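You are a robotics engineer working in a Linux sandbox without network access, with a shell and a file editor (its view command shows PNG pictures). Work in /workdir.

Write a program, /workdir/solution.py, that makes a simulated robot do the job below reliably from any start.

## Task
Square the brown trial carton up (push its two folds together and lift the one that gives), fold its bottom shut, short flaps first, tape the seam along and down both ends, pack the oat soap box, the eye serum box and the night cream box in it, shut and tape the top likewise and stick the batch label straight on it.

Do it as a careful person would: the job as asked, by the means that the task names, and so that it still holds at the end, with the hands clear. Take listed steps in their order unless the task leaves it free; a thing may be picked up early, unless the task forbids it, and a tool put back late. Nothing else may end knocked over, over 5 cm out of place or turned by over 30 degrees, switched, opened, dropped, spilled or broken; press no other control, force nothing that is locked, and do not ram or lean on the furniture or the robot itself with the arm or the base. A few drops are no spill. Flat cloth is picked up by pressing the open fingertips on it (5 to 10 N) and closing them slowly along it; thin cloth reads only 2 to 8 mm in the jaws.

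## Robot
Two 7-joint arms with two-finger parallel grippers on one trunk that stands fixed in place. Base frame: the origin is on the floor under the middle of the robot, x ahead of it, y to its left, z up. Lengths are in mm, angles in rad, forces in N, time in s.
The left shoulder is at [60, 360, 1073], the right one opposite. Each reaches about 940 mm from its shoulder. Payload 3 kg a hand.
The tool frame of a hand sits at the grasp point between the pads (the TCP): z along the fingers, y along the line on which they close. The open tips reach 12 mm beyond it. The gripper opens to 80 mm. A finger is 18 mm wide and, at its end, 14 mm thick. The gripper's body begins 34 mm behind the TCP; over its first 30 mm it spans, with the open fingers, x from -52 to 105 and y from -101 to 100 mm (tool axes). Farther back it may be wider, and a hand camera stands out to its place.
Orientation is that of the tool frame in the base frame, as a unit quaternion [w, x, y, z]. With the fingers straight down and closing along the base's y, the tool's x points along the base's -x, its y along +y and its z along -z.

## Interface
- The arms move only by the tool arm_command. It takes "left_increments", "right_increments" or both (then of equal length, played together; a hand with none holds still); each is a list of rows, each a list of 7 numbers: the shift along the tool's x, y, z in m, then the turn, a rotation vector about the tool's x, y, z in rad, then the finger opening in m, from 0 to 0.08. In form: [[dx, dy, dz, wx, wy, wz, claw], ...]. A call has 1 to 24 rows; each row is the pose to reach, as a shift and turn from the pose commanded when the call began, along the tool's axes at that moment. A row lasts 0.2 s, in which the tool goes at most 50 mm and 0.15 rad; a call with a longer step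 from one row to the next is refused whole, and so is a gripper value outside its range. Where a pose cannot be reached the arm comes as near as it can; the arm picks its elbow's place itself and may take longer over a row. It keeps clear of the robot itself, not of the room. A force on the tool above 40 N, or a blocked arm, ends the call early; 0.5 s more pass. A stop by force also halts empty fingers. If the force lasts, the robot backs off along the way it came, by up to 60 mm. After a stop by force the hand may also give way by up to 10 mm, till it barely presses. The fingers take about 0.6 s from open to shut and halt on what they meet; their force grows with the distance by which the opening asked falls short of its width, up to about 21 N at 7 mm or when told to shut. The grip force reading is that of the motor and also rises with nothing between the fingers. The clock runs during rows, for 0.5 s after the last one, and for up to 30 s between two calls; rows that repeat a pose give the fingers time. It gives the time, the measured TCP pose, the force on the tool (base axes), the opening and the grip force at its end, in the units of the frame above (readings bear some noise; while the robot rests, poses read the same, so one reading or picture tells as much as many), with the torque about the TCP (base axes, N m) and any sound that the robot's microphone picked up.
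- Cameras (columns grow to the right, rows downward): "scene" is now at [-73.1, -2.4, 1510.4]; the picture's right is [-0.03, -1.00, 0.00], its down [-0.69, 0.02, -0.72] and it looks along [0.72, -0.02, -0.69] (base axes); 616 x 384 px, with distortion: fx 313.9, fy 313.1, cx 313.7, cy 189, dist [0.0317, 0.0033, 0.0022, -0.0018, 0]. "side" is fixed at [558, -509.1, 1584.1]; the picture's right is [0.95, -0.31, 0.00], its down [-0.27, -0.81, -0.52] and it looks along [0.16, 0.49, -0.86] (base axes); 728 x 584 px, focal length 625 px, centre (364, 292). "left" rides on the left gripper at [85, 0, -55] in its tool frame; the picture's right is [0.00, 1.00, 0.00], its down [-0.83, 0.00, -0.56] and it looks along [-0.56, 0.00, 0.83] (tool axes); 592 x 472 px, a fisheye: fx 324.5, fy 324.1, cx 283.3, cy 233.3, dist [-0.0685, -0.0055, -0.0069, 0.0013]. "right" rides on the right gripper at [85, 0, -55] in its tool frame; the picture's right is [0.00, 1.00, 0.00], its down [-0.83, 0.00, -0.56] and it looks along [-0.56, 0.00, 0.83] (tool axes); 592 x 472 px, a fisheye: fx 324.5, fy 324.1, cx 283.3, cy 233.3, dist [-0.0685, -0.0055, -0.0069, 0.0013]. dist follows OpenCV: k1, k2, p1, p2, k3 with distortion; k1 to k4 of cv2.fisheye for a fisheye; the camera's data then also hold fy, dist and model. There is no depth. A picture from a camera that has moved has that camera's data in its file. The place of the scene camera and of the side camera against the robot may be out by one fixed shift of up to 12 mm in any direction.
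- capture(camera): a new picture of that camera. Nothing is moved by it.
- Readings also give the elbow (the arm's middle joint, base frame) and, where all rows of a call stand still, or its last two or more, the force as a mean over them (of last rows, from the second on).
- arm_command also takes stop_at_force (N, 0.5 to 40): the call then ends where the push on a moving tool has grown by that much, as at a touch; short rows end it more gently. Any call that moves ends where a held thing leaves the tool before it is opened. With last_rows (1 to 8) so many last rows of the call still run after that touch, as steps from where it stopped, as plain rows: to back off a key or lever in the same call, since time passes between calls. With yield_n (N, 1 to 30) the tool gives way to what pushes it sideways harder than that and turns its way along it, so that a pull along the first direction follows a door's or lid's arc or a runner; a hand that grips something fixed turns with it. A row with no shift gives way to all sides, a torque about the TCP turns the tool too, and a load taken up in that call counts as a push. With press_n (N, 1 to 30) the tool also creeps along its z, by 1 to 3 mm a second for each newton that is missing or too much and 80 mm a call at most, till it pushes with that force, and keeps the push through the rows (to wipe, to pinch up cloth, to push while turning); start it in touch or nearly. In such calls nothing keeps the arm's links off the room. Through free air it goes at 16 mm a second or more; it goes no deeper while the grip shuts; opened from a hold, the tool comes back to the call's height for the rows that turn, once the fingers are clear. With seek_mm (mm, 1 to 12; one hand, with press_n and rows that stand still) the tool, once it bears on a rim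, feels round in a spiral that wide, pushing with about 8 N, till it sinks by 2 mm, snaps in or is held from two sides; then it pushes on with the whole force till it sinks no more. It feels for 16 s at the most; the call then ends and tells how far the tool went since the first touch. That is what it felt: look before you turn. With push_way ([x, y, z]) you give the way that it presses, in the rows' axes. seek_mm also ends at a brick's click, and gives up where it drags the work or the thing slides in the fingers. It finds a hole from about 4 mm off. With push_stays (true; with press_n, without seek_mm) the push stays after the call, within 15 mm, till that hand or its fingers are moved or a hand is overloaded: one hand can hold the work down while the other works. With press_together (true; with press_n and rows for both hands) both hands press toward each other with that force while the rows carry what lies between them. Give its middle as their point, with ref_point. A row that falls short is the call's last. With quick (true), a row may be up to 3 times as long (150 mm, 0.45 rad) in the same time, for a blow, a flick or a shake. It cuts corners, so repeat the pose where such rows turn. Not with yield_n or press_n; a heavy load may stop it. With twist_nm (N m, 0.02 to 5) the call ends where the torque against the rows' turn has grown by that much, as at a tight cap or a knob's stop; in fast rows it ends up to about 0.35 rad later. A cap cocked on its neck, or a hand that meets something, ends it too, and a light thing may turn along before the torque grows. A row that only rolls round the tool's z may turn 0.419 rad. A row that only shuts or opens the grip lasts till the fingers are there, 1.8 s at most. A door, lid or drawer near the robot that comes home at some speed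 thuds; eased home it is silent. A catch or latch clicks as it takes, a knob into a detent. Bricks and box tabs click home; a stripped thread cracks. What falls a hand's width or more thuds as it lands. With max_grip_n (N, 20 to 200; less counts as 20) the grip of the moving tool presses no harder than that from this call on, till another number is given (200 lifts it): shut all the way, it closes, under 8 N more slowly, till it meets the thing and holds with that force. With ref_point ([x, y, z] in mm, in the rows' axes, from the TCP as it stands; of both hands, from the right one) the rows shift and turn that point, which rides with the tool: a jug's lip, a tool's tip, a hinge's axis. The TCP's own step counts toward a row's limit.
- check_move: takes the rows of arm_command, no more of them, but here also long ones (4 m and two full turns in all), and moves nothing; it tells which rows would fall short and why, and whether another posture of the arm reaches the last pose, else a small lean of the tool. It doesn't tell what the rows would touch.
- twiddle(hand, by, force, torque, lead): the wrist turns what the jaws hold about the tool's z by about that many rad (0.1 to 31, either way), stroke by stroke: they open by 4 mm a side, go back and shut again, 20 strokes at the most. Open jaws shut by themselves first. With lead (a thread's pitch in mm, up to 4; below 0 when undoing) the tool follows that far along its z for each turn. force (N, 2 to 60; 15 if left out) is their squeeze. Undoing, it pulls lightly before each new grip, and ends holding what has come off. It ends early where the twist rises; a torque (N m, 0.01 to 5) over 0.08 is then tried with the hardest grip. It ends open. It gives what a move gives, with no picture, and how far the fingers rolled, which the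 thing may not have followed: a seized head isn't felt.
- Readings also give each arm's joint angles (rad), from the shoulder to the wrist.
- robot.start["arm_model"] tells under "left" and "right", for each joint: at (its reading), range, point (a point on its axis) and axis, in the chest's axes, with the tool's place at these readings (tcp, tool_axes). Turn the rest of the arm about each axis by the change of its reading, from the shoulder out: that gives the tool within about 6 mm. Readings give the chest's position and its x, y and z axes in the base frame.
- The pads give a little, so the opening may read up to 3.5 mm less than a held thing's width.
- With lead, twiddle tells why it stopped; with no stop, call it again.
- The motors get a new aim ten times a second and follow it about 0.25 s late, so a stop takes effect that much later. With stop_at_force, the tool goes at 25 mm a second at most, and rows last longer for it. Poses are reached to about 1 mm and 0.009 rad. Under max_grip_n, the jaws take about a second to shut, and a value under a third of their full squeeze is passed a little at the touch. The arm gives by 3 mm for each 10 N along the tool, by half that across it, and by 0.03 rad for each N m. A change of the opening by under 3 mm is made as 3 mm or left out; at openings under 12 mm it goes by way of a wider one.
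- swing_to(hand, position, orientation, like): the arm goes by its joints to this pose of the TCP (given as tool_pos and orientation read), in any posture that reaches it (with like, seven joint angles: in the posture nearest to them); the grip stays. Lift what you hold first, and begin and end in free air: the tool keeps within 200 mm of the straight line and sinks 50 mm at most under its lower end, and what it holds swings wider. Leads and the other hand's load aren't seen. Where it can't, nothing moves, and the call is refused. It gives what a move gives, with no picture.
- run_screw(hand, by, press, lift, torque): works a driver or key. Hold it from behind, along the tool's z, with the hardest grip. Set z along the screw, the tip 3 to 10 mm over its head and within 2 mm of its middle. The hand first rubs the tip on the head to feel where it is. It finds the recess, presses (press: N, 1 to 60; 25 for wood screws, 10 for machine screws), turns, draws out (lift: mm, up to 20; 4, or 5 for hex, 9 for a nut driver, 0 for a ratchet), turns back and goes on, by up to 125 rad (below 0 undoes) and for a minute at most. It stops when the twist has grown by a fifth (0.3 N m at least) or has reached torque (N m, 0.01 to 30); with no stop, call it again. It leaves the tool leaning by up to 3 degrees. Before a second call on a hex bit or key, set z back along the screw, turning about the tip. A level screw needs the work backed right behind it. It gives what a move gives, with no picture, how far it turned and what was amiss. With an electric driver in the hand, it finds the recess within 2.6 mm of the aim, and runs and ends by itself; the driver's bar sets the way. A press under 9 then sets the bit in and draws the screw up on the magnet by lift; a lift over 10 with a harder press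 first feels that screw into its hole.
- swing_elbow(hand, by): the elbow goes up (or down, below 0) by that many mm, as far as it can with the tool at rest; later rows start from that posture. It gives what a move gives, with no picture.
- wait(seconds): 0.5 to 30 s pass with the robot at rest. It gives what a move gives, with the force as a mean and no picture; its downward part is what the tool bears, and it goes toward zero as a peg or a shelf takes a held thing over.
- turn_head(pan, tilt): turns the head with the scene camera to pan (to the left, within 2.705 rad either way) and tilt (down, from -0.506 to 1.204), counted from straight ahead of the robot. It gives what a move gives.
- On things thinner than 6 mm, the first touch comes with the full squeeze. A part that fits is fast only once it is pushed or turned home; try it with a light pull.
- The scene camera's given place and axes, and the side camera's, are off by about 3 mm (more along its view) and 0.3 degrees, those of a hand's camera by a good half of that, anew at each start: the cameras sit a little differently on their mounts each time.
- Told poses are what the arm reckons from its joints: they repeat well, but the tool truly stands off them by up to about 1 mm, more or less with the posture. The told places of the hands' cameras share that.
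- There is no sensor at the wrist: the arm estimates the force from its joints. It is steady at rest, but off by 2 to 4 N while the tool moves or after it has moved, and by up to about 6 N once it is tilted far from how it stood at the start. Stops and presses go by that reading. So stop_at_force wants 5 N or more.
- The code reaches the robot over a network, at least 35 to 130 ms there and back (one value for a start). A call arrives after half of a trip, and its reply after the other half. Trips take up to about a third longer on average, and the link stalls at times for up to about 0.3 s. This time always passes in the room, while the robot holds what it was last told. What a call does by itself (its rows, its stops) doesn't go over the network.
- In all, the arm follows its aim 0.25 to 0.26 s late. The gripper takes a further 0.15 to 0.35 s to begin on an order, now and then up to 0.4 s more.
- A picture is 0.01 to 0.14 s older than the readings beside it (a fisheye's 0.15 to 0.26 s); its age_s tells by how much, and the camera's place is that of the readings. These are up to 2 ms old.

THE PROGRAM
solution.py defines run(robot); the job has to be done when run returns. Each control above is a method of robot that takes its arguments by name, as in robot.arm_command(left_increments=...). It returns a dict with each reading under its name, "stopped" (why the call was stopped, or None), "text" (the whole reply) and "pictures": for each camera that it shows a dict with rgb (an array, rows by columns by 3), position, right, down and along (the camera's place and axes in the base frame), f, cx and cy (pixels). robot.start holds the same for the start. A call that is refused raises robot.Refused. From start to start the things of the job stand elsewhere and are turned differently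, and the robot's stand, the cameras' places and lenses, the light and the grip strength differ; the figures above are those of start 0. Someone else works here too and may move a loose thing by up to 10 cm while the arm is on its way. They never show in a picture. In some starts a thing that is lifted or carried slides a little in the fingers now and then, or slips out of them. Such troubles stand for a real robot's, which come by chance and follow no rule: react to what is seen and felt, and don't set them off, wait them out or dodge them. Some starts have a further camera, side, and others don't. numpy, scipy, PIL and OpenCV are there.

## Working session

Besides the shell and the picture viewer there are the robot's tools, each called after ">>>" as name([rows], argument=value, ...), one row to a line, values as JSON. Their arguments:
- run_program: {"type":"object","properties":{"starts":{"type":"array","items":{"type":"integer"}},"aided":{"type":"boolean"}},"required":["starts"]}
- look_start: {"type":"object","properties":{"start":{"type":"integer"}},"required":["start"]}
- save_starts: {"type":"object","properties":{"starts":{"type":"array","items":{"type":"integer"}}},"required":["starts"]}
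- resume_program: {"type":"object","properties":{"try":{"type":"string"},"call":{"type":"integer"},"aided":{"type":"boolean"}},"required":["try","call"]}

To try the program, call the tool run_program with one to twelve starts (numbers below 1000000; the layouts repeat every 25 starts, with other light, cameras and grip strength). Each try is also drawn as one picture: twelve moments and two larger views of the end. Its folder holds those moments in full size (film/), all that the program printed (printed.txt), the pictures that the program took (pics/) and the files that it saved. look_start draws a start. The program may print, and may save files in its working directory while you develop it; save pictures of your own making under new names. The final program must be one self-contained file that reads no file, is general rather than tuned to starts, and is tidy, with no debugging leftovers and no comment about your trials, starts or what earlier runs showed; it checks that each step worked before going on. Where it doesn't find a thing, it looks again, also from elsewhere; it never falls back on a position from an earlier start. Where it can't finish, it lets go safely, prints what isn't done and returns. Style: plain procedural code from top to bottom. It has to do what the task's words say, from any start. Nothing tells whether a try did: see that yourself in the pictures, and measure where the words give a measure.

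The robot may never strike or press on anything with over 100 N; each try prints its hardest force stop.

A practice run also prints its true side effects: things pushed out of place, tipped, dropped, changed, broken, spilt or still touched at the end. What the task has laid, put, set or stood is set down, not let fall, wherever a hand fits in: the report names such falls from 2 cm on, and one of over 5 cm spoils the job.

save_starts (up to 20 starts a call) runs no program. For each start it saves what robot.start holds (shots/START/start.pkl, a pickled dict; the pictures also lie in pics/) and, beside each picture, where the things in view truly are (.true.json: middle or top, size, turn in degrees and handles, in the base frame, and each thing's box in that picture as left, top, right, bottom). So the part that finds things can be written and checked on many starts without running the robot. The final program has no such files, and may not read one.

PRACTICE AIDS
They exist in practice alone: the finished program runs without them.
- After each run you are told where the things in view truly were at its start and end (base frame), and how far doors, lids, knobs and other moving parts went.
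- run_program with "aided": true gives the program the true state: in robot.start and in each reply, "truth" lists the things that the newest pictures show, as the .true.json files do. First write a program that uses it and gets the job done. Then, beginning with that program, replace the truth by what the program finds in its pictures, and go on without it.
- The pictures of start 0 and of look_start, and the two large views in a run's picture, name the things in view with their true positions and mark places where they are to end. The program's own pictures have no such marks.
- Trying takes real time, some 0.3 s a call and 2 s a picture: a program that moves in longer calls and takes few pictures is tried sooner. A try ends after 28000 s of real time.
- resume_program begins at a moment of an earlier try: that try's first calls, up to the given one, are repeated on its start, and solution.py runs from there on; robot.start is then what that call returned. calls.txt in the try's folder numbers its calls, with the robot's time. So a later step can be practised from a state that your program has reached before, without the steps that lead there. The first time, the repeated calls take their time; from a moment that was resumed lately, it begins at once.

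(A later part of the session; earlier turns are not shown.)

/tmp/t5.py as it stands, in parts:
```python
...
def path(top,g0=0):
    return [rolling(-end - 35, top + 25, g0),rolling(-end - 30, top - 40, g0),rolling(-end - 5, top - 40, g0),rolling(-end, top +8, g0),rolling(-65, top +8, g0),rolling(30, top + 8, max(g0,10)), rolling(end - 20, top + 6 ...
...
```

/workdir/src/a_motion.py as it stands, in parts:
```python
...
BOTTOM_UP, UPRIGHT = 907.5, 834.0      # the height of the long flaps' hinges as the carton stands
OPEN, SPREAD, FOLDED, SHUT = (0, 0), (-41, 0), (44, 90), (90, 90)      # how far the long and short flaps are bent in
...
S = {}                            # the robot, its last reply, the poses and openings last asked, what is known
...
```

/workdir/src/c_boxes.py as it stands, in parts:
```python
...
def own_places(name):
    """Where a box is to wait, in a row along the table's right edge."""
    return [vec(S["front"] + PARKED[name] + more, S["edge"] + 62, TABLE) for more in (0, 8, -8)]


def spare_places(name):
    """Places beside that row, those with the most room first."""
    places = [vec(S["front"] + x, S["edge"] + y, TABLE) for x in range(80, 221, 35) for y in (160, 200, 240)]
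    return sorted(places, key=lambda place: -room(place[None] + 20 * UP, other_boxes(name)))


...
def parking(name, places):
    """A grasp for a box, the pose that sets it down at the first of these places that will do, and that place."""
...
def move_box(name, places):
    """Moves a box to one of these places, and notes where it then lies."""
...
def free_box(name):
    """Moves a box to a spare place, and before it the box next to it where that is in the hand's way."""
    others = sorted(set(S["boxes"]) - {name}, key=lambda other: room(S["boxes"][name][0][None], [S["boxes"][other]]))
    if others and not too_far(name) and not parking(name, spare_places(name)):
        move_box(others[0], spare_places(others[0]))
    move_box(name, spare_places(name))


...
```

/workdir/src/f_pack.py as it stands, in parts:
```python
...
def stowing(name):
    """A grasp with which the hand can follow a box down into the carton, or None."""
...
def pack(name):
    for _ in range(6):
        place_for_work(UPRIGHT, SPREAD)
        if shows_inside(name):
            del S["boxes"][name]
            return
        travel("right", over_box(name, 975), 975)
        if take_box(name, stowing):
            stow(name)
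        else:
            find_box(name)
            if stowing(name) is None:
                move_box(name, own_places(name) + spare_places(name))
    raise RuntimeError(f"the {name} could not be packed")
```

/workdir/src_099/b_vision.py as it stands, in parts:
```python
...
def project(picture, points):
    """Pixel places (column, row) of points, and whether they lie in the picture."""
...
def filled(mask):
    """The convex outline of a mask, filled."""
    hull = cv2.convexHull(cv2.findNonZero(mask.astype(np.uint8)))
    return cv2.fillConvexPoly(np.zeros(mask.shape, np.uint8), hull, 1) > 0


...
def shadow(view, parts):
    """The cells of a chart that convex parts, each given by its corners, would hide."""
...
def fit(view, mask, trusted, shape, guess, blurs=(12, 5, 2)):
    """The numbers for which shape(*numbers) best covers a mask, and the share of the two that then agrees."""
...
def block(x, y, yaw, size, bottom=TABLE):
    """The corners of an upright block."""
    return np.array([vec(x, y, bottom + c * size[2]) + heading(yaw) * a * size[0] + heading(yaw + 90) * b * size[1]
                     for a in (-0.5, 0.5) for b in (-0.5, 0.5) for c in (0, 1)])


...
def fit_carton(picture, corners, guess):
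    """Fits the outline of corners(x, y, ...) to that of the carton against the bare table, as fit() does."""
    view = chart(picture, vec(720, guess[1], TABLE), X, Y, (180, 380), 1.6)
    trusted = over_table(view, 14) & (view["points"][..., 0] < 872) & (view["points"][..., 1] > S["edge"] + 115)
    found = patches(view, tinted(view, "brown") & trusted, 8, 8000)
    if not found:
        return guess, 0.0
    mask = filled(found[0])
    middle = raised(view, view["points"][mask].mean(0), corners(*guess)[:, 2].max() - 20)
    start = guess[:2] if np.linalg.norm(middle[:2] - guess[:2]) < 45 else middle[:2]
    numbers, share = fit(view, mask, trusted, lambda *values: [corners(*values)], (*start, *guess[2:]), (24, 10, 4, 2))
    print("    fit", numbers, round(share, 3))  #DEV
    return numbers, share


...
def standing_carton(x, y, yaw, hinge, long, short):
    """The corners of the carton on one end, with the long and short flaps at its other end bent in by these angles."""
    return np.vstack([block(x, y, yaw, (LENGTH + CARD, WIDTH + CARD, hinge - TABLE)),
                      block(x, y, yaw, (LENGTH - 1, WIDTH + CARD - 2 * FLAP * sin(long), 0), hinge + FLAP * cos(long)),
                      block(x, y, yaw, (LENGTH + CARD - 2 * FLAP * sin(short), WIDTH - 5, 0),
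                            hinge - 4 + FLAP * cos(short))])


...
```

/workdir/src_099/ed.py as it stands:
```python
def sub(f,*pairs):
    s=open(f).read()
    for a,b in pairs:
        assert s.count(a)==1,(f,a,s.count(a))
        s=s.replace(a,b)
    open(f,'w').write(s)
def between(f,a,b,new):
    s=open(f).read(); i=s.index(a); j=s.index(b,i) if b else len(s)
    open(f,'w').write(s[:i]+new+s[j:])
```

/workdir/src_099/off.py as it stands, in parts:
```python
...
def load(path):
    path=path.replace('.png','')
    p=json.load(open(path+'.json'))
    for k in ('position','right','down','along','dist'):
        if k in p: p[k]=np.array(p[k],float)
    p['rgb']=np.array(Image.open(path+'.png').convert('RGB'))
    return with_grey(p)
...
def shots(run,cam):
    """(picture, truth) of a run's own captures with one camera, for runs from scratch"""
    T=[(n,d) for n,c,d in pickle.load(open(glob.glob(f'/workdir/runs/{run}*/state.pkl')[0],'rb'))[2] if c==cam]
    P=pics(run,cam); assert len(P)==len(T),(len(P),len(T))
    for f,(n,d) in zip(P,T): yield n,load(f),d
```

```bash
cd /workdir/src; cat > /tmp/e.py <<'E'
from ed import *
sub('b_vision.py',('''    print("    fit", numbers, round(share, 3))  #DEV
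''','''    near = cv2.dilate(shadow(view, [corners(*numbers)]), np.ones((7, 7))) > 0.5
    if 600 < (found[0] & ~near).sum() * view["grain"] ** 2 < 6500 and 0.82 < share < 0.96:
        print("    trimmed", numbers, round(share, 3))  #DEV
        numbers, share = fit(view, filled(found[0] & near), trusted, lambda *values: [corners(*values)], numbers, (4, 2))
    print("    fit", numbers, round(share, 3))  #DEV
'''),('''against the bare table, as fit() does."""''','''against the bare table, as fit() does.

    A small brown patch that stands out from the outline, such as a box lying against it, is left out.
    """'''))
sub('f_pack.py',('''            if stowing(name) is None:
                move_box(name, own_places(name) + spare_places(name))
''','''            if not stowing(name) and parking(name, own_places(name)):
                move_box(name, own_places(name))
            elif not stowing(name):
                free_box(name)
'''))
E
PYTHONPATH=. python3 /tmp/e.py; cat > /tmp/v.py <<'E'
import sys; sys.path.insert(0,'/workdir/src')
from off import *
import zlib
run='099_start306'
M=pickle.load(open(f'/workdir/runs/{run}/state.pkl','rb'))[1]
m=[m for m in M if m[0]=='s10'][0]; S.update(pickle.loads(zlib.decompress(m[2])))
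L={n:(p,d) for n,p,d in shots(run,'right')}
f=lambda p,b:fit_carton(p,lambda x,y,yaw:standing_carton(x,y,yaw,UPRIGHT,*b),(655,55,39))
for n in (404,427,447,450): print(n,f(L[n][0],SPREAD),f(L[n][0],OPEN)[1],f(L[n][0],FOLDED)[1])
p=L[404][0]
for x,y,yaw in ((770,-90,-51),(760,-75,39),(600,-120,20),(740,-70,-51),(590,-130,-60),(830,-30,-30)):
    q=dict(p); q['rgb']=p['rgb'].copy()
    c,r,_=project(p,block(x,y,yaw,(80,52,30)))
    cv2.fillConvexPoly(q['rgb'],cv2.convexHull(np.column_stack([c,r]).astype(np.int32)),(225,140,70))
    print(x,y,f(q,SPREAD))
E
python3 /tmp/v.py; ./mk.py final; python3 lint.py
```

```text
404 (array([655.4,  58.8,  39.9]), np.float64(0.9691744888409948)) 0.7312161331769175 0.6431380545925948
427 (array([653.7,  57.8,  38.5]), np.float64(0.9678729585648606)) 0.6984066353814253 0.614342430383964
447 (array([653.6,  58. ,  38.5]), np.float64(0.9683612002477059)) 0.697803695024252 0.6133503354216333
450 (array([655.9,  58.7,  39.8]), np.float64(0.9695393111466357)) 0.7489996570252658 0.6427226820449996
770 -90 (array([664.5,  50. ,  42.7]), np.float64(0.9467221923696937))
760 -75 (array([661.7,  52.9,  42.3]), np.float64(0.9537001794355935))
600 -120 (array([653.9,  57.9,  38.7]), np.float64(0.9690320397111913))
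740 -70 (array([662.3,  52.4,  42.6]), np.float64(0.9462246876346403))
590 -130 (array([653.6,  57.6,  38.5]), np.float64(0.9685580661520257))
830 -30 (array([659.9,  54.1,  40.6]), np.float64(0.9548791847022081))
unused set()
long [553]
1809 lines
```

```bash
cd /workdir/src && ls && grep -n "def fit_carton" -A 60 b_vision.py
```

```text
a_motion.py
arms.py
b_vision.py
c_boxes.py
d_erect.py
e_tape.py
ed.py
f_pack.py
g_label.py
lint.py
mk.py
off.py
overlay.py
trace.txt
z_run.py
239:def fit_carton(picture, corners, guess):
240-    """Fits the outline of corners(x, y, ...) to that of the carton against the bare table, as fit() does.
241-
242-    A small brown patch that stands out from the outline, such as a box lying against it, is left out.
243-    """
244-    view = chart(picture, vec(720, guess[1], TABLE), X, Y, (180, 380), 1.6)
245-    trusted = over_table(view, 14) & (view["points"][..., 0] < 872) & (view["points"][..., 1] > S["edge"] + 115)
246-    found = patches(view, tinted(view, "brown") & trusted, 8, 8000)
247-    if not found:
248-        return guess, 0.0
249-    mask = filled(found[0])
250-    middle = raised(view, view["points"][mask].mean(0), corners(*guess)[:, 2].max() - 20)
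251-    start = guess[:2] if np.linalg.norm(middle[:2] - guess[:2]) < 45 else middle[:2]
252-    numbers, share = fit(view, mask, trusted, lambda *values: [corners(*values)], (*start, *guess[2:]), (24, 10, 4, 2))
253-    near = cv2.dilate(shadow(view, [corners(*numbers)]), np.ones((7, 7))) > 0.5
254-    if 600 < (found[0] & ~near).sum() * view["grain"] ** 2 < 6500 and 0.82 < share < 0.96:
255-        print("    trimmed", numbers, round(share, 3))  #DEV
256-        numbers, share = fit(view, filled(found[0] & near), trusted, lambda *values: [corners(*values)], numbers, (4, 2))
257-    print("    fit", numbers, round(share, 3))  #DEV
258-    return numbers, share
259-
260-
261-def lying_tube(x, y, yaw, angle):
262-    """The corners of the open carton on its side, its end walls at an angle to the table."""
263-    lean = (WIDTH * cos(angle) / 2) * heading(yaw)
264-    bottom = block(x, y, yaw, (LENGTH + CARD - 1, WALL + 2 * FLAP - 4, 0))
265-    return np.vstack([bottom + lean, bottom - lean + UP * (WIDTH * sin(angle) + CARD)])
266-
267-
268-def lying_carton(x, y, yaw):
269-    """The corners of the carton on its side, with its bottom shut and its open top toward the robot."""
270-    return block(*(vec(x, y, 0) + (FLAP - CARD) / 2 * heading(yaw + 90))[:2], yaw,
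271-                 (LENGTH + CARD, WALL + FLAP + 1, WIDTH + CARD))
272-
273-
274-def standing_carton(x, y, yaw, hinge, long, short):
275-    """The corners of the carton on one end, with the long and short flaps at its other end bent in by these angles."""
276-    return np.vstack([block(x, y, yaw, (LENGTH + CARD, WIDTH + CARD, hinge - TABLE)),
277-                      block(x, y, yaw, (LENGTH - 1, WIDTH + CARD - 2 * FLAP * sin(long), 0), hinge + FLAP * cos(long)),
278-                      block(x, y, yaw, (LENGTH + CARD - 2 * FLAP * sin(short), WIDTH - 5, 0),
279-                            hinge - 4 + FLAP * cos(short))])
280-
281-
282-def tape_shows(picture, middle, across, along, reach):
283-    """Whether a band on both sides of a line is redder than the card beside it, up to reach from the middle."""
284-    view = chart(picture, middle, across, along, (56, reach), 2.0)
285-    beside = np.median(np.hstack([view["red"][:, :9], view["red"][:, -9:]]), axis=1)
286-    bands = np.minimum(view["red"][:, 21:24].mean(1), view["red"][:, 33:36].mean(1))
287-    print(f"    tape seen {view['seen'].mean():.2f} min {(bands - beside).min():.2f} med {np.median(bands - beside):.2f}")  #DEV
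288-    return np.mean(bands - beside > 0.05) > 0.92
289-
290-
291-def gun_handle(x, y, yaw, bottom):
292-    """The corners of the tape gun's handle; (x, y) is where the hand takes it."""
293-    return block(*(vec(x, y, 0) - 37 * heading(yaw))[:2], yaw, (127, 21, 30), bottom)
294-
295-
296-def handle_and_hub(x, y, yaw):
297-    hub = vec(x, y, TABLE + 55) + 88 * heading(yaw) + 25.5 * heading(yaw + 90)
298-    return [gun_handle(x, y, yaw, TABLE + 16), np.array([hub + 36 * heading(way) for way in range(0, 360, 20)])]
299-
```

```bash
cd /workdir/src && cat mk.py && cat lint.py && cat /workdir/brief && wc -l *.py
```

```text
#!/usr/bin/env python3
"""mk.py final | mk.py dev [CODE] [RUN MARK[#k]] ; env PEEK=0 turns dev pictures off"""
import sys, glob, pickle, base64, re, os, py_compile
parts = sorted(glob.glob('/workdir/src/[a-z]_*.py'))
text = "".join(open(p).read() for p in parts)
if sys.argv[1] == 'final':
    text = "".join(l for l in text.splitlines(True) if not l.rstrip().endswith('#DEV'))
else:
    code = sys.argv[2] if len(sys.argv) > 2 else ""
    saved = None
    if len(sys.argv) > 3:
        folder = glob.glob(f'/workdir/runs/{sys.argv[3]}*')[0]
        side, marks, _ = pickle.load(open(glob.glob(folder + '/**/state.pkl', recursive=True)[0], 'rb'))
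        name, _, k = sys.argv[4].partition('#')
        m = [m for m in marks if m[0] == name][int(k or 0)]
        saved = base64.b64encode(pickle.dumps((m[1], side, m[2]))).decode()
        print("resume", os.path.basename(folder), "call", m[1])
    trace = open('/workdir/src/trace.txt').read().split()
    text += f"\nSAVED = {saved!r}\nCODE = {code!r}\nTRACE = {trace!r}\nPEEK = {os.environ.get('PEEK', '1') == '1'}\n" + open('/workdir/src/overlay.py').read()
open('/workdir/solution.py', 'w').write(text)
py_compile.compile('/workdir/solution.py', doraise=True)
import ast,sys,builtins
src=open('/workdir/solution.py').read(); tree=ast.parse(src)
top={n.name for n in tree.body if isinstance(n,ast.FunctionDef)}
for n in tree.body:
    if isinstance(n,ast.Assign):
        for t in n.targets: top|={x.id for x in ast.walk(t) if isinstance(x,ast.Name)}
    if isinstance(n,(ast.Import,ast.ImportFrom)): top|={(a.asname or a.name) for a in n.names}
used=set()
for f in tree.body:
    loc={x.id for x in ast.walk(f) if isinstance(x,ast.Name) and isinstance(x.ctx,ast.Store)}|{x.arg for x in ast.walk(f) if isinstance(x,ast.arg)}|{x.name for x in ast.walk(f) if isinstance(x,(ast.FunctionDef,ast.ExceptHandler))}
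    for x in ast.walk(f):
        if isinstance(x,ast.Name) and isinstance(x.ctx,ast.Load):
            used.add(x.id)
            if x.id not in loc and x.id not in top and not hasattr(builtins,x.id): print('undefined',x.id,x.lineno)
print('unused',top-used-{'run'}); print('long',[i+1 for i,l in enumerate(src.split('\n')) if len(l)>120]); print(len(src.split('\n')),'lines')
#!/bin/bash
# short log of runs matching $1
for d in /workdir/runs/$1*; do echo "== $(basename $d)"; grep -E "^STEP|TROUBLE|!!|\*\*|DEV EXC|Error|Stopped|could not|^END|    label |The carton is" $d/log.txt | awk '/^STEP/{s=$2" "$(NF-1)" "$NF; next}{if(s){printf "[%s] ",s; s=""}; print}' | cut -c1-${2:-190}; done
  298 a_motion.py
   52 arms.py
  346 b_vision.py
  199 c_boxes.py
  408 d_erect.py
  343 e_tape.py
    9 ed.py
   72 f_pack.py
  115 g_label.py
   15 lint.py
   21 mk.py
   33 off.py
   98 overlay.py
   86 z_run.py
 2095 total
```

```bash
cd /workdir/src && PYTHONPATH=. python3 - <<'E'
from ed import *
sub('b_vision.py','''    numbers, share = fit(view, mask, trusted, lambda *values: [corners(*values)], (*start, *guess[2:]), (24, 10, 4, 2))
    near = cv2.dilate(shadow(view, [corners(*numbers)]), np.ones((7, 7))) > 0.5
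''','''
    def parts(*values):
        return [corners(*values)]

    numbers, share = fit(view, mask, trusted, parts, (*start, *guess[2:]), (24, 10, 4, 2))
    near = cv2.dilate(shadow(view, parts(*numbers)), np.ones((7, 7))) > 0.5
''')
sub('b_vision.py','fit(view, filled(found[0] & near), trusted, lambda *values: [corners(*values)], numbers, (4, 2))','fit(view, filled(found[0] & near), trusted, parts, numbers, (4, 2))')
E
./mk.py final && python3 lint.py && PEEK=0 ./mk.py dev '' && cat a_motion.py
```

```text
unused set()
long [553]
1809 lines
"""Erects, tapes, packs, shuts and labels a carton with two arms.

Lengths are in mm and angles in degrees, in the base frame. A pose is (position, rotation matrix).
A step that cannot be finished raises RuntimeError; run() then lets go and says what is left.
"""
import contextlib
import itertools
import re

import cv2
import numpy as np
from scipy.spatial.transform import Rotation

HANDS = ("left", "right")
X, Y, UP = np.eye(3)
TABLE = 730.0
TIP = 12.6                        # from the TCP to the ends of the fingers
LENGTH, WIDTH = 223.0, 153.0      # the carton, from the middle of a wall to that of the opposite one
WALL, FLAP, CARD = 101.0, 75.0, 3.0
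END = (LENGTH + CARD) / 2         # from its middle to the outside of an end wall
FLAT = 372.0                      # the flat carton, from fold to fold
FEEDER_TOP = TABLE + 75
ROLLER = np.array([-191.5, -32.5, -15.4])      # the tape gun's roller, from the hand that holds it, in the gun's axes
COCKED = 7.5                      # that hand's lean on the handle, whose end so rests against it under the gun's weight
SAG = 1.5                         # how far the gun's weight turns that hand when the gun is level
LEG = 44.0                        # how far the roller runs down each end wall
LABEL_OUT = 33.0                  # from the seam to the middle of the label
BOXES = {"oat soap box": ("orange", (80.0, 52.0, 30.0)),
         "eye serum box": ("teal", (100.0, 34.0, 34.0)),
         "night cream box": ("purple", (52.0, 52.0, 40.0))}
# How a box is packed: its side of the seam, how far from the seam its middle and the TCP go, the tilt of the hand
# and the height at which its foot is let go.
STOWED = {"oat soap box": (1, 30.0, 22.0, -30.0, TABLE + 4),
          "night cream box": (-1, 44.0, 27.0, -27.0, TABLE + 9),
          "eye serum box": (1, 16.0, 16.0, -30.0, TABLE + 43)}
PARKED = {"oat soap box": 65.0, "night cream box": 158.0, "eye serum box": 265.0}      # from the table's front edge
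SLANT = 39.0                           # the azimuth of the seam while the flaps are folded and taped
BOTTOM_UP, UPRIGHT = 907.5, 834.0      # the height of the long flaps' hinges as the carton stands
OPEN, SPREAD, FOLDED, SHUT = (0, 0), (-41, 0), (44, 90), (90, 90)      # how far the long and short flaps are bent in
ELBOW_OUT = [-1.9, 0.83, 1.97, 2.27, -0.77, 1.36, 0.45]      # joint angles of an arm at rest
ELBOW_UP = [-0.15, -0.24, 0.0, 2.32, 0.0, 1.07, -0.15]

S = {}                            # the robot, its last reply, the poses and openings last asked, what is known


# ---------------------------------------------------------------- geometry

def vec(*numbers):
    return np.array(numbers, float)


def unit(v):
    return np.asarray(v, float) / np.linalg.norm(v)


def sin(degrees):
    return np.sin(np.radians(degrees))


def cos(degrees):
    return np.cos(np.radians(degrees))


def wrap(degrees, period=360.0):
    return (degrees + period / 2) % period - period / 2


def heading(degrees):
    return vec(cos(degrees), sin(degrees), 0)


def azimuth(v):
    return np.degrees(np.arctan2(v[1], v[0]))


def level(p, z):
    return vec(p[0], p[1], z)


def turned(axis, degrees):
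    return Rotation.from_rotvec(unit(axis) * np.radians(degrees)).as_matrix()


def axes(z, x):
    """Tool orientation with the fingers along z and the camera on the side of x."""
    z = unit(z)
    x = unit(x - z * np.dot(x, z))
    return np.column_stack([x, np.cross(z, x), z])


def facing(way, tilt=0.0):
    """Fingers down and the camera toward the azimuth way; the wrist leans that way by tilt."""
    return axes(-UP * cos(tilt) - heading(way) * sin(tilt), heading(way))


def by_tip(p, r):
    """The pose that has the ends of the fingers at p."""
    return p - TIP * r[:, 2], r


def shoulder(hand):
    return S["chest"] + vec(60, 360 if hand == "left" else -360, 0)


def in_reach(hand, pose):
    back = shoulder(hand) - (pose[0] - 207 * pose[1][:, 2])
    along = back @ pose[1][:, 2]
    return np.hypot(along, np.sqrt(back @ back - along ** 2) - 88) < 703


def roll_of(hand, pose):
    """How far the wrist is rolled from the middle of its range."""
    lean = Rotation.align_vectors([-UP], [pose[1][:, 2]])[0].as_matrix()
    middle = azimuth(pose[0] - shoulder(hand)) + (135 if hand == "left" else 225)
    return wrap(azimuth(lean @ pose[1][:, 0]) - middle), middle, Rotation.from_matrix(lean.T).as_rotvec()


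def can_take(hand, pose):
    return in_reach(hand, pose) and abs(roll_of(hand, pose)[0]) < 155


def drawn_back(pose, by):
    return pose[0] - by * pose[1][:, 2], pose[1]


def drawn_in(hand, pose):
    """The pose itself, or the first one toward the shoulder, at the same height, that the arm reaches."""
    while not in_reach(hand, pose):
        pose = pose[0] + 5 * unit((shoulder(hand) - pose[0]) * [1, 1, 0]), pose[1]
    return pose


def lattice(x0, x1, y0, y1, z0, z1):
    lines = [np.linspace(a, b, 2 + int(abs(b - a) / 14)) for a, b in ((x0, x1), (y0, y1), (z0, z1))]
    return np.stack(np.meshgrid(*lines), -1).reshape(-1, 3)


def hand_points(pose, opening):
    """Points that fill a hand: its body, the block behind it, the camera, the flange and the fingers."""
    parts = [(-20, 20, -101, 101, -105, -34), (-53, -30, -16, 16, -82, -44), (76, 111, -13, 13, -80, -48),
             (-44, 44, -44, 44, -150, -110)]
    for side in (-1, 1):
        parts += [(-9, 9, side * opening / 2, side * (opening / 2 + 14), -8, TIP),
                  (-9, 9, side * opening / 2, side * (opening / 2 + 27), -34, -15)]
    return pose[0] + np.vstack([lattice(*part) for part in parts]) @ pose[1].T


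def room(points, blocks):
    """How far points stay from upright blocks, each given as (middle of its foot, azimuth, size)."""
    return min([(np.abs((points - p - UP * size[2] / 2) @ turned(UP, yaw)) - vec(*size) / 2).max(1).min()
                for p, yaw, size in blocks], default=np.inf)


# ---------------------------------------------------------------- moving

def measured(hand):
    w, x, y, z = S["last"][hand + "_orientation"]
    return vec(*S["last"][hand + "_tool_pos"]), Rotation.from_quat([x, y, z, w]).as_matrix()


def force(hand):
    return vec(*S["last"][hand + "_wrist_force"])


def gap(hand):
    return S["last"][hand + "_finger_gap"]


def need(good, trouble):
    if not good:
        raise RuntimeError(trouble)


def blend(a, b, t):
    turn = Rotation.from_matrix(a[1].T @ b[1]).as_rotvec()
    return a[0] + (b[0] - a[0]) * t, a[1] @ Rotation.from_rotvec(turn * t).as_matrix()


def rows_for(paths, step, turn):
    """Cuts each hand's list of poses into the same number of short steps."""
    dense = {hand: [] for hand in paths}
    at = {hand: S["aim"][hand] for hand in paths}
    for k in range(max(map(len, paths.values()))):
        goal = {hand: path[min(k, len(path) - 1)] for hand, path in paths.items()}
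        count = max(max(np.linalg.norm(goal[hand][0] - at[hand][0]) / step,
                        Rotation.from_matrix(at[hand][1].T @ goal[hand][1]).magnitude() / turn) for hand in paths)
        count = max(1, int(np.ceil(count - 1e-6)))
        for hand in paths:
            dense[hand] += [blend(at[hand], goal[hand], (i + 1) / count) for i in range(count)]
        at = goal
    return dense


def attempt(paths, step=40.0, turn=0.13, claw=None, **options):
    """Moves hands through lists of poses, in step with each other. Returns why they stopped early, or None."""
    if claw is not None:
        S["claw"].update({hand: float(np.clip(claw, 0, 80)) for hand in paths})
    dense = rows_for(paths, step, turn)
    for first in range(0, len(next(iter(dense.values()))), 24):
        part = {hand: [S["aim"][hand]] + poses[first:first + 24] for hand, poses in dense.items()}
        rows = {hand + "_increments": [
            [*map(float, poses[0][1].T @ (p - poses[0][0]) / 1000),
             *map(float, Rotation.from_matrix(poses[0][1].T @ r).as_rotvec()), S["claw"][hand] / 1000]
            for p, r in poses[1:]] for hand, poses in part.items()}
        S["last"] = S["robot"].arm_command(**rows, **options)
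        S["sounds"] += re.findall(r"\w+", " ".join(re.findall(r"heard:(.*)", S["last"]["text"])))
        why = S["last"]["stopped"] or ("out of reach" if "out of reach" in S["last"]["text"] else None)
        for hand, poses in part.items():
            if why and "lies on the row's line" in why:
                row = int(re.search(r"row (\d+)", why).group(1))
                near = poses[max(0, row - 3):row + 1]
                fine = [blend(a, b, t) for a, b in zip(near, near[1:]) for t in np.linspace(0, 1, 41)]
                S["aim"][hand] = min(fine, key=lambda pose: np.linalg.norm(pose[0] - measured(hand)[0]))
            else:
                S["aim"][hand] = measured(hand) if why or "press_n" in options else poses[-1]
        if why:
            for hand in HANDS:
                if hand not in paths and "force" in why:
                    S["aim"][hand] = measured(hand)
            return why
    return None


def follow(paths, **options):
    why = attempt(paths, **options)
    need(why is None, f"a move was stopped ({why})")


def move(hand, p=None, r=None, **options):
    aim = S["aim"][hand]
    follow({hand: [(aim[0] if p is None else p, aim[1] if r is None else r)]}, **options)


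def shift(hand, by, **options):
    move(hand, S["aim"][hand][0] + by, **options)


def both(pairs, **options):
    """Moves the two hands through a list of (left pose, right pose)."""
    follow({"left": [pair[0] for pair in pairs], "right": [pair[1] for pair in pairs]}, **options)


def feel(hand, p, newtons=6.0):
    """Moves slowly toward p. Tells whether the hand met something on the way."""
    why = attempt({hand: [(p, S["aim"][hand][1])]}, step=5, stop_at_force=newtons)
    need(why is None or "force" in why, f"a move was stopped ({why})")
    return why is not None


def pause(seconds):
    S["last"] = S["robot"].wait(seconds=seconds)


def route(hand, pose, height):
    """Poses that lead up to a height, across and down to a pose, rolling the wrist the way that it can go."""
    start = S["aim"][hand]
    ends = [(level(p, max(p[2], height)), r) for p, r in (start, pose)]
    (roll0, middle0, lean0), (roll1, middle1, lean1) = roll_of(hand, ends[0]), roll_of(hand, ends[1])
    way0, way1 = middle0 + roll0, middle1 + roll1
    across = [(ends[0][0] + (ends[1][0] - ends[0][0]) * t,
               Rotation.from_rotvec(lean0 + (lean1 - lean0) * t).as_matrix() @ facing(way0 + (way1 - way0) * t))
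              for t in (0.25, 0.5, 0.75)]
    return [*[drawn_in(hand, stop) for stop in (ends[0], *across, ends[1])], pose]


def swing(hand, pose, posture=ELBOW_UP):
    """Takes a hand to a pose by the joints of its arm, which comes to a posture."""
    x, y, z, w = map(float, Rotation.from_matrix(pose[1]).as_quat())
    for p in pose[0] + [0 * UP, 25 * UP, 50 * UP]:
        with contextlib.suppress(S["robot"].Refused):
            S["last"] = S["robot"].swing_to(hand=hand, position=p.tolist(), orientation=[w, x, y, z], like=posture)
            S["aim"][hand] = p, pose[1]
            return
    raise RuntimeError("the arm finds no way to swing over")


def travel(hand, pose, height, **options):
    """Follows the route to a pose; where a joint comes to its end on the way, the arm swings over from high up."""
    why = attempt({hand: route(hand, pose, height)}, **options)
    if why == "out of reach":
        start, end = [drawn_in(hand, (level(p, max(p[2], 1080)), r)) for p, r in (S["aim"][hand], pose)]
        attempt({hand: [start]}, **options)
        swing(hand, end)
        why = attempt({hand: [pose]}, **options)
    need(why is None, f"a move was stopped ({why})")


def travel_both(pair, height, **options):
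    follow({hand: route(hand, pose, height) for hand, pose in zip(HANDS, pair)}, **options)


def rest(*hands, posture=ELBOW_UP):
    """Takes hands out of the way and brings their arms back to the same posture each time."""
    poses = {hand: (vec(520, 430 if hand == "left" else -430, 1080), facing(180)) for hand in hands}
    why = attempt({hand: route(hand, pose, 1050) for hand, pose in poses.items()})
    need(why in (None, "out of reach"), f"a move was stopped ({why})")
    for hand, pose in poses.items():
        swing(hand, pose, posture)Traceback (most recent call last):
  File "<stdin>", line 2, in <module>
  File "/workdir/src/ed.py", line 3, in sub
    for a,b in pairs:
        ^^^
ValueError: too many values to unpack (expected 2)
```

```bash
cd /workdir/src && cat ed.py && PYTHONPATH=. python3 - <<'E'
from ed import *
sub('b_vision.py',[('''    numbers, share = fit(view, mask, trusted, lambda *values: [corners(*values)], (*start, *guess[2:]), (24, 10, 4, 2))
    near = cv2.dilate(shadow(view, [corners(*numbers)]), np.ones((7, 7))) > 0.5
''','''
    def parts(*values):
        return [corners(*values)]

    numbers, share = fit(view, mask, trusted, parts, (*start, *guess[2:]), (24, 10, 4, 2))
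    near = cv2.dilate(shadow(view, parts(*numbers)), np.ones((7, 7))) > 0.5
'''),('fit(view, filled(found[0] & near), trusted, lambda *values: [corners(*values)], numbers, (4, 2))','fit(view, filled(found[0] & near), trusted, parts, numbers, (4, 2))')])
E
./mk.py final && python3 lint.py && PEEK=0 ./mk.py dev '' && cat b_vision.py | sed -n 1,238p
```

```text
def sub(f,*pairs):
    s=open(f).read()
    for a,b in pairs:
        assert s.count(a)==1,(f,a,s.count(a))
        s=s.replace(a,b)
    open(f,'w').write(s)
def between(f,a,b,new):
    s=open(f).read(); i=s.index(a); j=s.index(b,i) if b else len(s)
    open(f,'w').write(s[:i]+new+s[j:])
unused set()
long [553]
1809 lines


# ---------------------------------------------------------------- seeing

def project(picture, points):
    """Pixel places (column, row) of points, and whether they lie in the picture."""
    d = points - picture["position"]
    x, y, z = d @ picture["right"], d @ picture["down"], d @ picture["along"]
    k = picture.get("dist", np.zeros(5))
    if picture.get("model") == "fisheye":
        r = np.maximum(np.hypot(x, y), 1e-9)
        a = np.minimum(np.arctan2(r, z), 1.4)
        scale = a * (1 + k[0] * a**2 + k[1] * a**4 + k[2] * a**6 + k[3] * a**8) / r
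        u, v = x * scale, y * scale
        clear = (a < 0.93) & (v < 0.24)      # inside the lens's circle and above the hand's own fingers
    else:
        x, y = np.clip(x / np.maximum(z, 1e-3), -3, 3), np.clip(y / np.maximum(z, 1e-3), -3, 3)
        r2 = x * x + y * y
        scale = 1 + k[0] * r2 + k[1] * r2**2 + k[4] * r2**3
        u = x * scale + 2 * k[2] * x * y + k[3] * (r2 + 2 * x * x)
        v = y * scale + k[2] * (r2 + 2 * y * y) + 2 * k[3] * x * y
        clear = z > 0
    column, row = picture["f"] * u + picture["cx"], picture.get("fy", picture["f"]) * v + picture["cy"]
    rows, columns = picture["rgb"].shape[:2]
    return column, row, clear & (column >= 1) & (column < columns - 2) & (row >= 1) & (row < rows - 2)


def colours_at(picture, points):
    column, row, seen = project(picture, points)
    return cv2.remap(picture["rgb"], column.astype(np.float32), row.astype(np.float32), cv2.INTER_LINEAR), seen


def snapshot(camera):
    """A new picture, with the colour that the grey table has in it."""
    if camera != "scene":
        pause(0.5)
    picture = dict(S["robot"].capture(camera=camera)["pictures"][camera])
    if camera == "right":
        picture["position"] = picture["position"] - S["aim"]["right"][1] @ S["camera error"]
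    return with_grey(picture)


def with_grey(picture):
    xs, ys = np.meshgrid(np.arange(610, 900, 4.0), np.arange(-550, 850, 4.0))
    rgb, seen = colours_at(picture, np.dstack([xs, ys, np.full_like(xs, TABLE)]))
    rgb = rgb[seen & (rgb.min(2) > 70)].astype(float)
    tint = 1 - rgb.min(1) / rgb.max(1)
    dull = rgb[tint <= np.percentile(tint, 10) + 0.08] if len(rgb) > 200 else np.full((1, 3), 150.0)
    picture["grey"] = np.median(dull, axis=0)
    return picture


def chart(picture, origin, across, along, size, grain):
    """The picture redrawn on a plane round origin: columns run across, rows along, grain mm to a cell."""
    us, vs = [np.arange(-half, half + grain / 2, grain) for half in size]
    points = origin + us[None, :, None] * across + vs[:, None, None] * along
    rgb, seen = colours_at(picture, points)
    rgb = (cv2.GaussianBlur(rgb.astype(np.float32), (0, 0), 0.8) + 4) / (picture["grey"] + 4)
    return {"eye": vec(*picture["position"]), "points": points, "seen": seen, "grain": grain, "across": across,
            "along": along, "light": rgb.mean(2), "red": np.log(rgb[..., 0] / rgb[..., 1]),
            "yellow": np.log(rgb[..., 1] / rgb[..., 2])}


def from_above(picture, middle, size, grain, z=TABLE):
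    """A chart of the level plane z, round the place where middle shows against that plane."""
    eye = vec(*picture["position"])
    return chart(picture, eye + (middle - eye) * (z - eye[2]) / (middle[2] - eye[2]), X, Y, size, grain)


def tinted(view, colour):
    red, yellow, lit = view["red"], view["yellow"], view["seen"] & (view["light"] > 0.16)
    return lit & {"brown": (red * 0.5 + yellow * 0.87 > 0.22) & (yellow > 0.15) & (red > 0.05),
                  "orange": (red > 0.2) & (red - 0.5 * yellow > 0.1) & (yellow > 0.08),
                  "teal": (red < -0.2) & (yellow > 0.3 * red),
                  "purple": (yellow < -0.17) & (red > 0.06),
                  "blue": (yellow < -0.12) & (red < -0.07) & (yellow < 0.45 * red),
                  "pale": (np.hypot(red, yellow) > 0.09) & (view["light"] > 1.05),
                  "grey": np.hypot(red, yellow) < 0.15,
                  "white": (np.hypot(red, yellow) < 0.2) & (view["light"] > 1.2)}[colour]


def patches(view, mask, join=0.0, least=100.0):
    """The parts of a mask, largest first; those less than join apart count as one."""
    mask = cv2.morphologyEx(mask.astype(np.uint8), cv2.MORPH_OPEN, np.ones((2, 2), np.uint8))
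    size = 2 * int(join / view["grain"] / 2) + 1
    count, labels = cv2.connectedComponents(
        cv2.dilate(mask, cv2.getStructuringElement(cv2.MORPH_ELLIPSE, (size, size))))
    areas = np.bincount(labels[mask > 0], minlength=count) * view["grain"] ** 2
    return [(labels == k) & (mask > 0) for k in np.argsort(-areas) if k and areas[k] >= least]


def filled(mask):
    """The convex outline of a mask, filled."""
    hull = cv2.convexHull(cv2.findNonZero(mask.astype(np.uint8)))
    return cv2.fillConvexPoly(np.zeros(mask.shape, np.uint8), hull, 1) > 0


def raised(view, point, z):
    """Where the line of sight through a point of a chart passes the height z."""
    return view["eye"] + (point - view["eye"]) * (z - view["eye"][2]) / (point[2] - view["eye"][2])


def shadow(view, parts):
    """The cells of a chart that convex parts, each given by its corners, would hide."""
    eye, corner = view["eye"], view["points"][0, 0]
    normal = np.cross(view["across"], view["along"])
    image = np.zeros(view["seen"].shape, np.uint8)
    for part in parts:
        d = part - eye
        d = eye - corner + d * ((corner - eye) @ normal / (d @ normal))[:, None]
        cells = np.clip(np.column_stack([d @ view["across"], d @ view["along"]]) / view["grain"], -9000, 9000)
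        cv2.fillConvexPoly(image, cv2.convexHull(np.round(cells * 16).astype(np.int32)), 255, cv2.LINE_AA, 4)
    return cv2.erode(image, np.ones((3, 3), np.uint8)) / np.float32(510) + image / np.float32(510)


def fit(view, mask, trusted, shape, guess, blurs=(12, 5, 2)):
    """The numbers for which shape(*numbers) best covers a mask, and the share of the two that then agrees."""
    numbers, target = vec(*guess), mask.astype(np.float32)
    for blur in blurs:
        def misfit(values):
            return cv2.GaussianBlur((shadow(view, shape(*values)) - target) * trusted, (0, 0),
                                    blur / view["grain"])[::2, ::2].ravel()
        for _ in range(8):
            now = misfit(numbers)
            slopes = np.column_stack([(misfit(numbers + d) - now) / 0.7 for d in 0.7 * np.eye(len(numbers))])
            change = -np.linalg.solve(slopes.T @ slopes + 1e-3 * np.eye(len(numbers)), slopes.T @ now)
            numbers += change / max(1.0, np.abs(change).max() / (2 * blur))
            if np.abs(change).max() < 0.04 * blur:
                break
    drawn = shadow(view, shape(*numbers)) > 0.5
    return numbers, (drawn & mask & trusted).sum() / max(1, ((drawn | mask) & trusted).sum())


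def block(x, y, yaw, size, bottom=TABLE):
    """The corners of an upright block."""
    return np.array([vec(x, y, bottom + c * size[2]) + heading(yaw) * a * size[0] + heading(yaw + 90) * b * size[1]
                     for a in (-0.5, 0.5) for b in (-0.5, 0.5) for c in (0, 1)])


def over_table(view, margin=8.0):
    points = view["points"]
    return view["seen"] & (points[..., 0] > S["front"] + margin) & (points[..., 1] > S["edge"] + margin)


def look_down(hand, p, height, way=180.0):
    """A picture of the hand's camera from above p, or from as near to there as the arm reaches."""
    travel(hand, drawn_in(hand, (level(p, height), facing(way))), height)
    return snapshot(hand)


def overview(picture):
    return chart(picture, vec(760, 150, TABLE), X, Y, (300, 800), 3.0)


def table_edges(picture):
    """The x of the table's front edge and the y of its right edge."""
    view = overview(picture)
    bare = tinted(view, "grey") & (view["light"] > 0.6)
    xs, ys = view["points"][0, :, 0], view["points"][:, 0, 1]
    rise = np.cumsum(bare[(ys > -330) & (ys < 620)].mean(0)[::-1] - 0.22)[::-1]
    front = xs[np.argmax(rise)]
    rise = np.cumsum(bare[ys < 0][:, (xs > front + 20) & (xs < front + 300)].mean(1)[::-1] - 0.4)[::-1]
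    return front, ys[np.argmax(rise)]


def spot_box(picture, name):
    """Roughly where a box lies, from a picture of the whole table; None if it does not show."""
    colour, size = BOXES[name]
    view = overview(picture)
    mask = tinted(view, colour) & over_table(view, -10) & (view["points"][..., 0] < 990)
    found = [raised(view, view["points"][part].mean(0), TABLE + 0.8 * size[2]) for part in patches(view, mask, 30, 400)]
    found = [p for p in found if p[1] < S["edge"] + 750]
    return found[0] if found else None


def locate_box(picture, name, near):
    """A box as (middle of its foot, azimuth of its length, size as it lies); None if it does not show in full."""
    colour, (length, width, height) = BOXES[name]
    view = from_above(picture, level(near, TABLE + height), (200, 200), 1.25)
    found = patches(view, tinted(view, colour) & over_table(view, -30), 36, 300)
    if not found:
        return None
    parts = cv2.connectedComponents((found[0] | tinted(view, "pale")).astype(np.uint8))[1]
    mask = filled(np.isin(parts, parts[found[0]]))
    middle = raised(view, view["points"][mask].mean(0), TABLE + height / 2)
    (_, _), (a, b), slant = cv2.minAreaRect(cv2.findNonZero(mask.astype(np.uint8)))
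    tries = []
    for size, doubt in (((length, width, height), 0.0), ((length, height, width), 0.03)):
        for more in (0, 45, 90, 135) if length == width else (90 * (a < b),):
            (x, y, yaw), share = fit(view, mask, view["seen"], lambda x, y, yaw: [block(x, y, yaw, size)],
                                     (*middle[:2], slant + more), (5, 2))
            if view["seen"][shadow(view, [block(x, y, yaw, size)]) > 0.5].mean() > 0.9:
                tries.append((share - doubt, (vec(x, y, TABLE), yaw, size)))
        if tries and max(share for share, _ in tries) > 0.9:
            break
    share, box = max(tries, key=lambda result: result[0], default=(0, None))
    return box if share > 0.8 else None


def carton_mask(view, near, within):
    """The brown patch that is the carton, with its holes and slits closed."""
    around = np.linalg.norm(view["points"][..., :2] - near[:2], axis=2) < within
    brown = (tinted(view, "brown") & over_table(view) & around).astype(np.uint8)
    size = 2 * int(4 / view["grain"]) + 1
    brown = cv2.morphologyEx(brown, cv2.MORPH_CLOSE, np.ones((size, size), np.uint8))
    found = patches(view, brown, 0, 8000)
    if not found:
        return None
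    outline = cv2.findContours(found[0].astype(np.uint8), cv2.RETR_EXTERNAL, cv2.CHAIN_APPROX_SIMPLE)[0]
    return cv2.drawContours(np.zeros(brown.shape, np.uint8), outline, -1, 1, -1) > 0


def locate_flat(picture):
    """The middle of the flat carton and the azimuth from its right fold to its left; None if it does not show."""
    view = overview(picture)
    mask = carton_mask(view, vec(720, S["edge"] + 550), 520)
    if mask is None:
        return None
    middle = view["points"][mask].mean(0)
    slant = wrap(cv2.minAreaRect(cv2.findNonZero(mask.astype(np.uint8)))[2], 90) + 90
    view = chart(picture, middle, X, Y, (230, 260), 2.0)
    mask = carton_mask(view, middle, 260)
    if mask is None:
        return None
    size = (FLAT, WALL + 2 * FLAP - 1, 8)
    (x, y, yaw), share = fit(view, mask, over_table(view), lambda x, y, yaw: [block(x, y, yaw, size)],
                             (*middle[:2], slant))
    return (vec(x, y, TABLE), yaw) if share > 0.9 else None


def look_from(hand, eye, way=0.0, tilt=-21.0):
    """A picture taken with the hand's camera at eye; by default it looks straight down."""
    r = facing(way, tilt)
    pose = drawn_in(hand, (eye - r @ vec(85, 0, -55), r))
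    travel(hand, pose, max(pose[0][2] - 60, S["clear"]))
    return snapshot(hand)

Traceback (most recent call last):
  File "<stdin>", line 2, in <module>
  File "/workdir/src/ed.py", line 4, in sub
    assert s.count(a)==1,(f,a,s.count(a))
           ~~~~~~~^^^
TypeError: count() argument 1 must be str, not tuple
```

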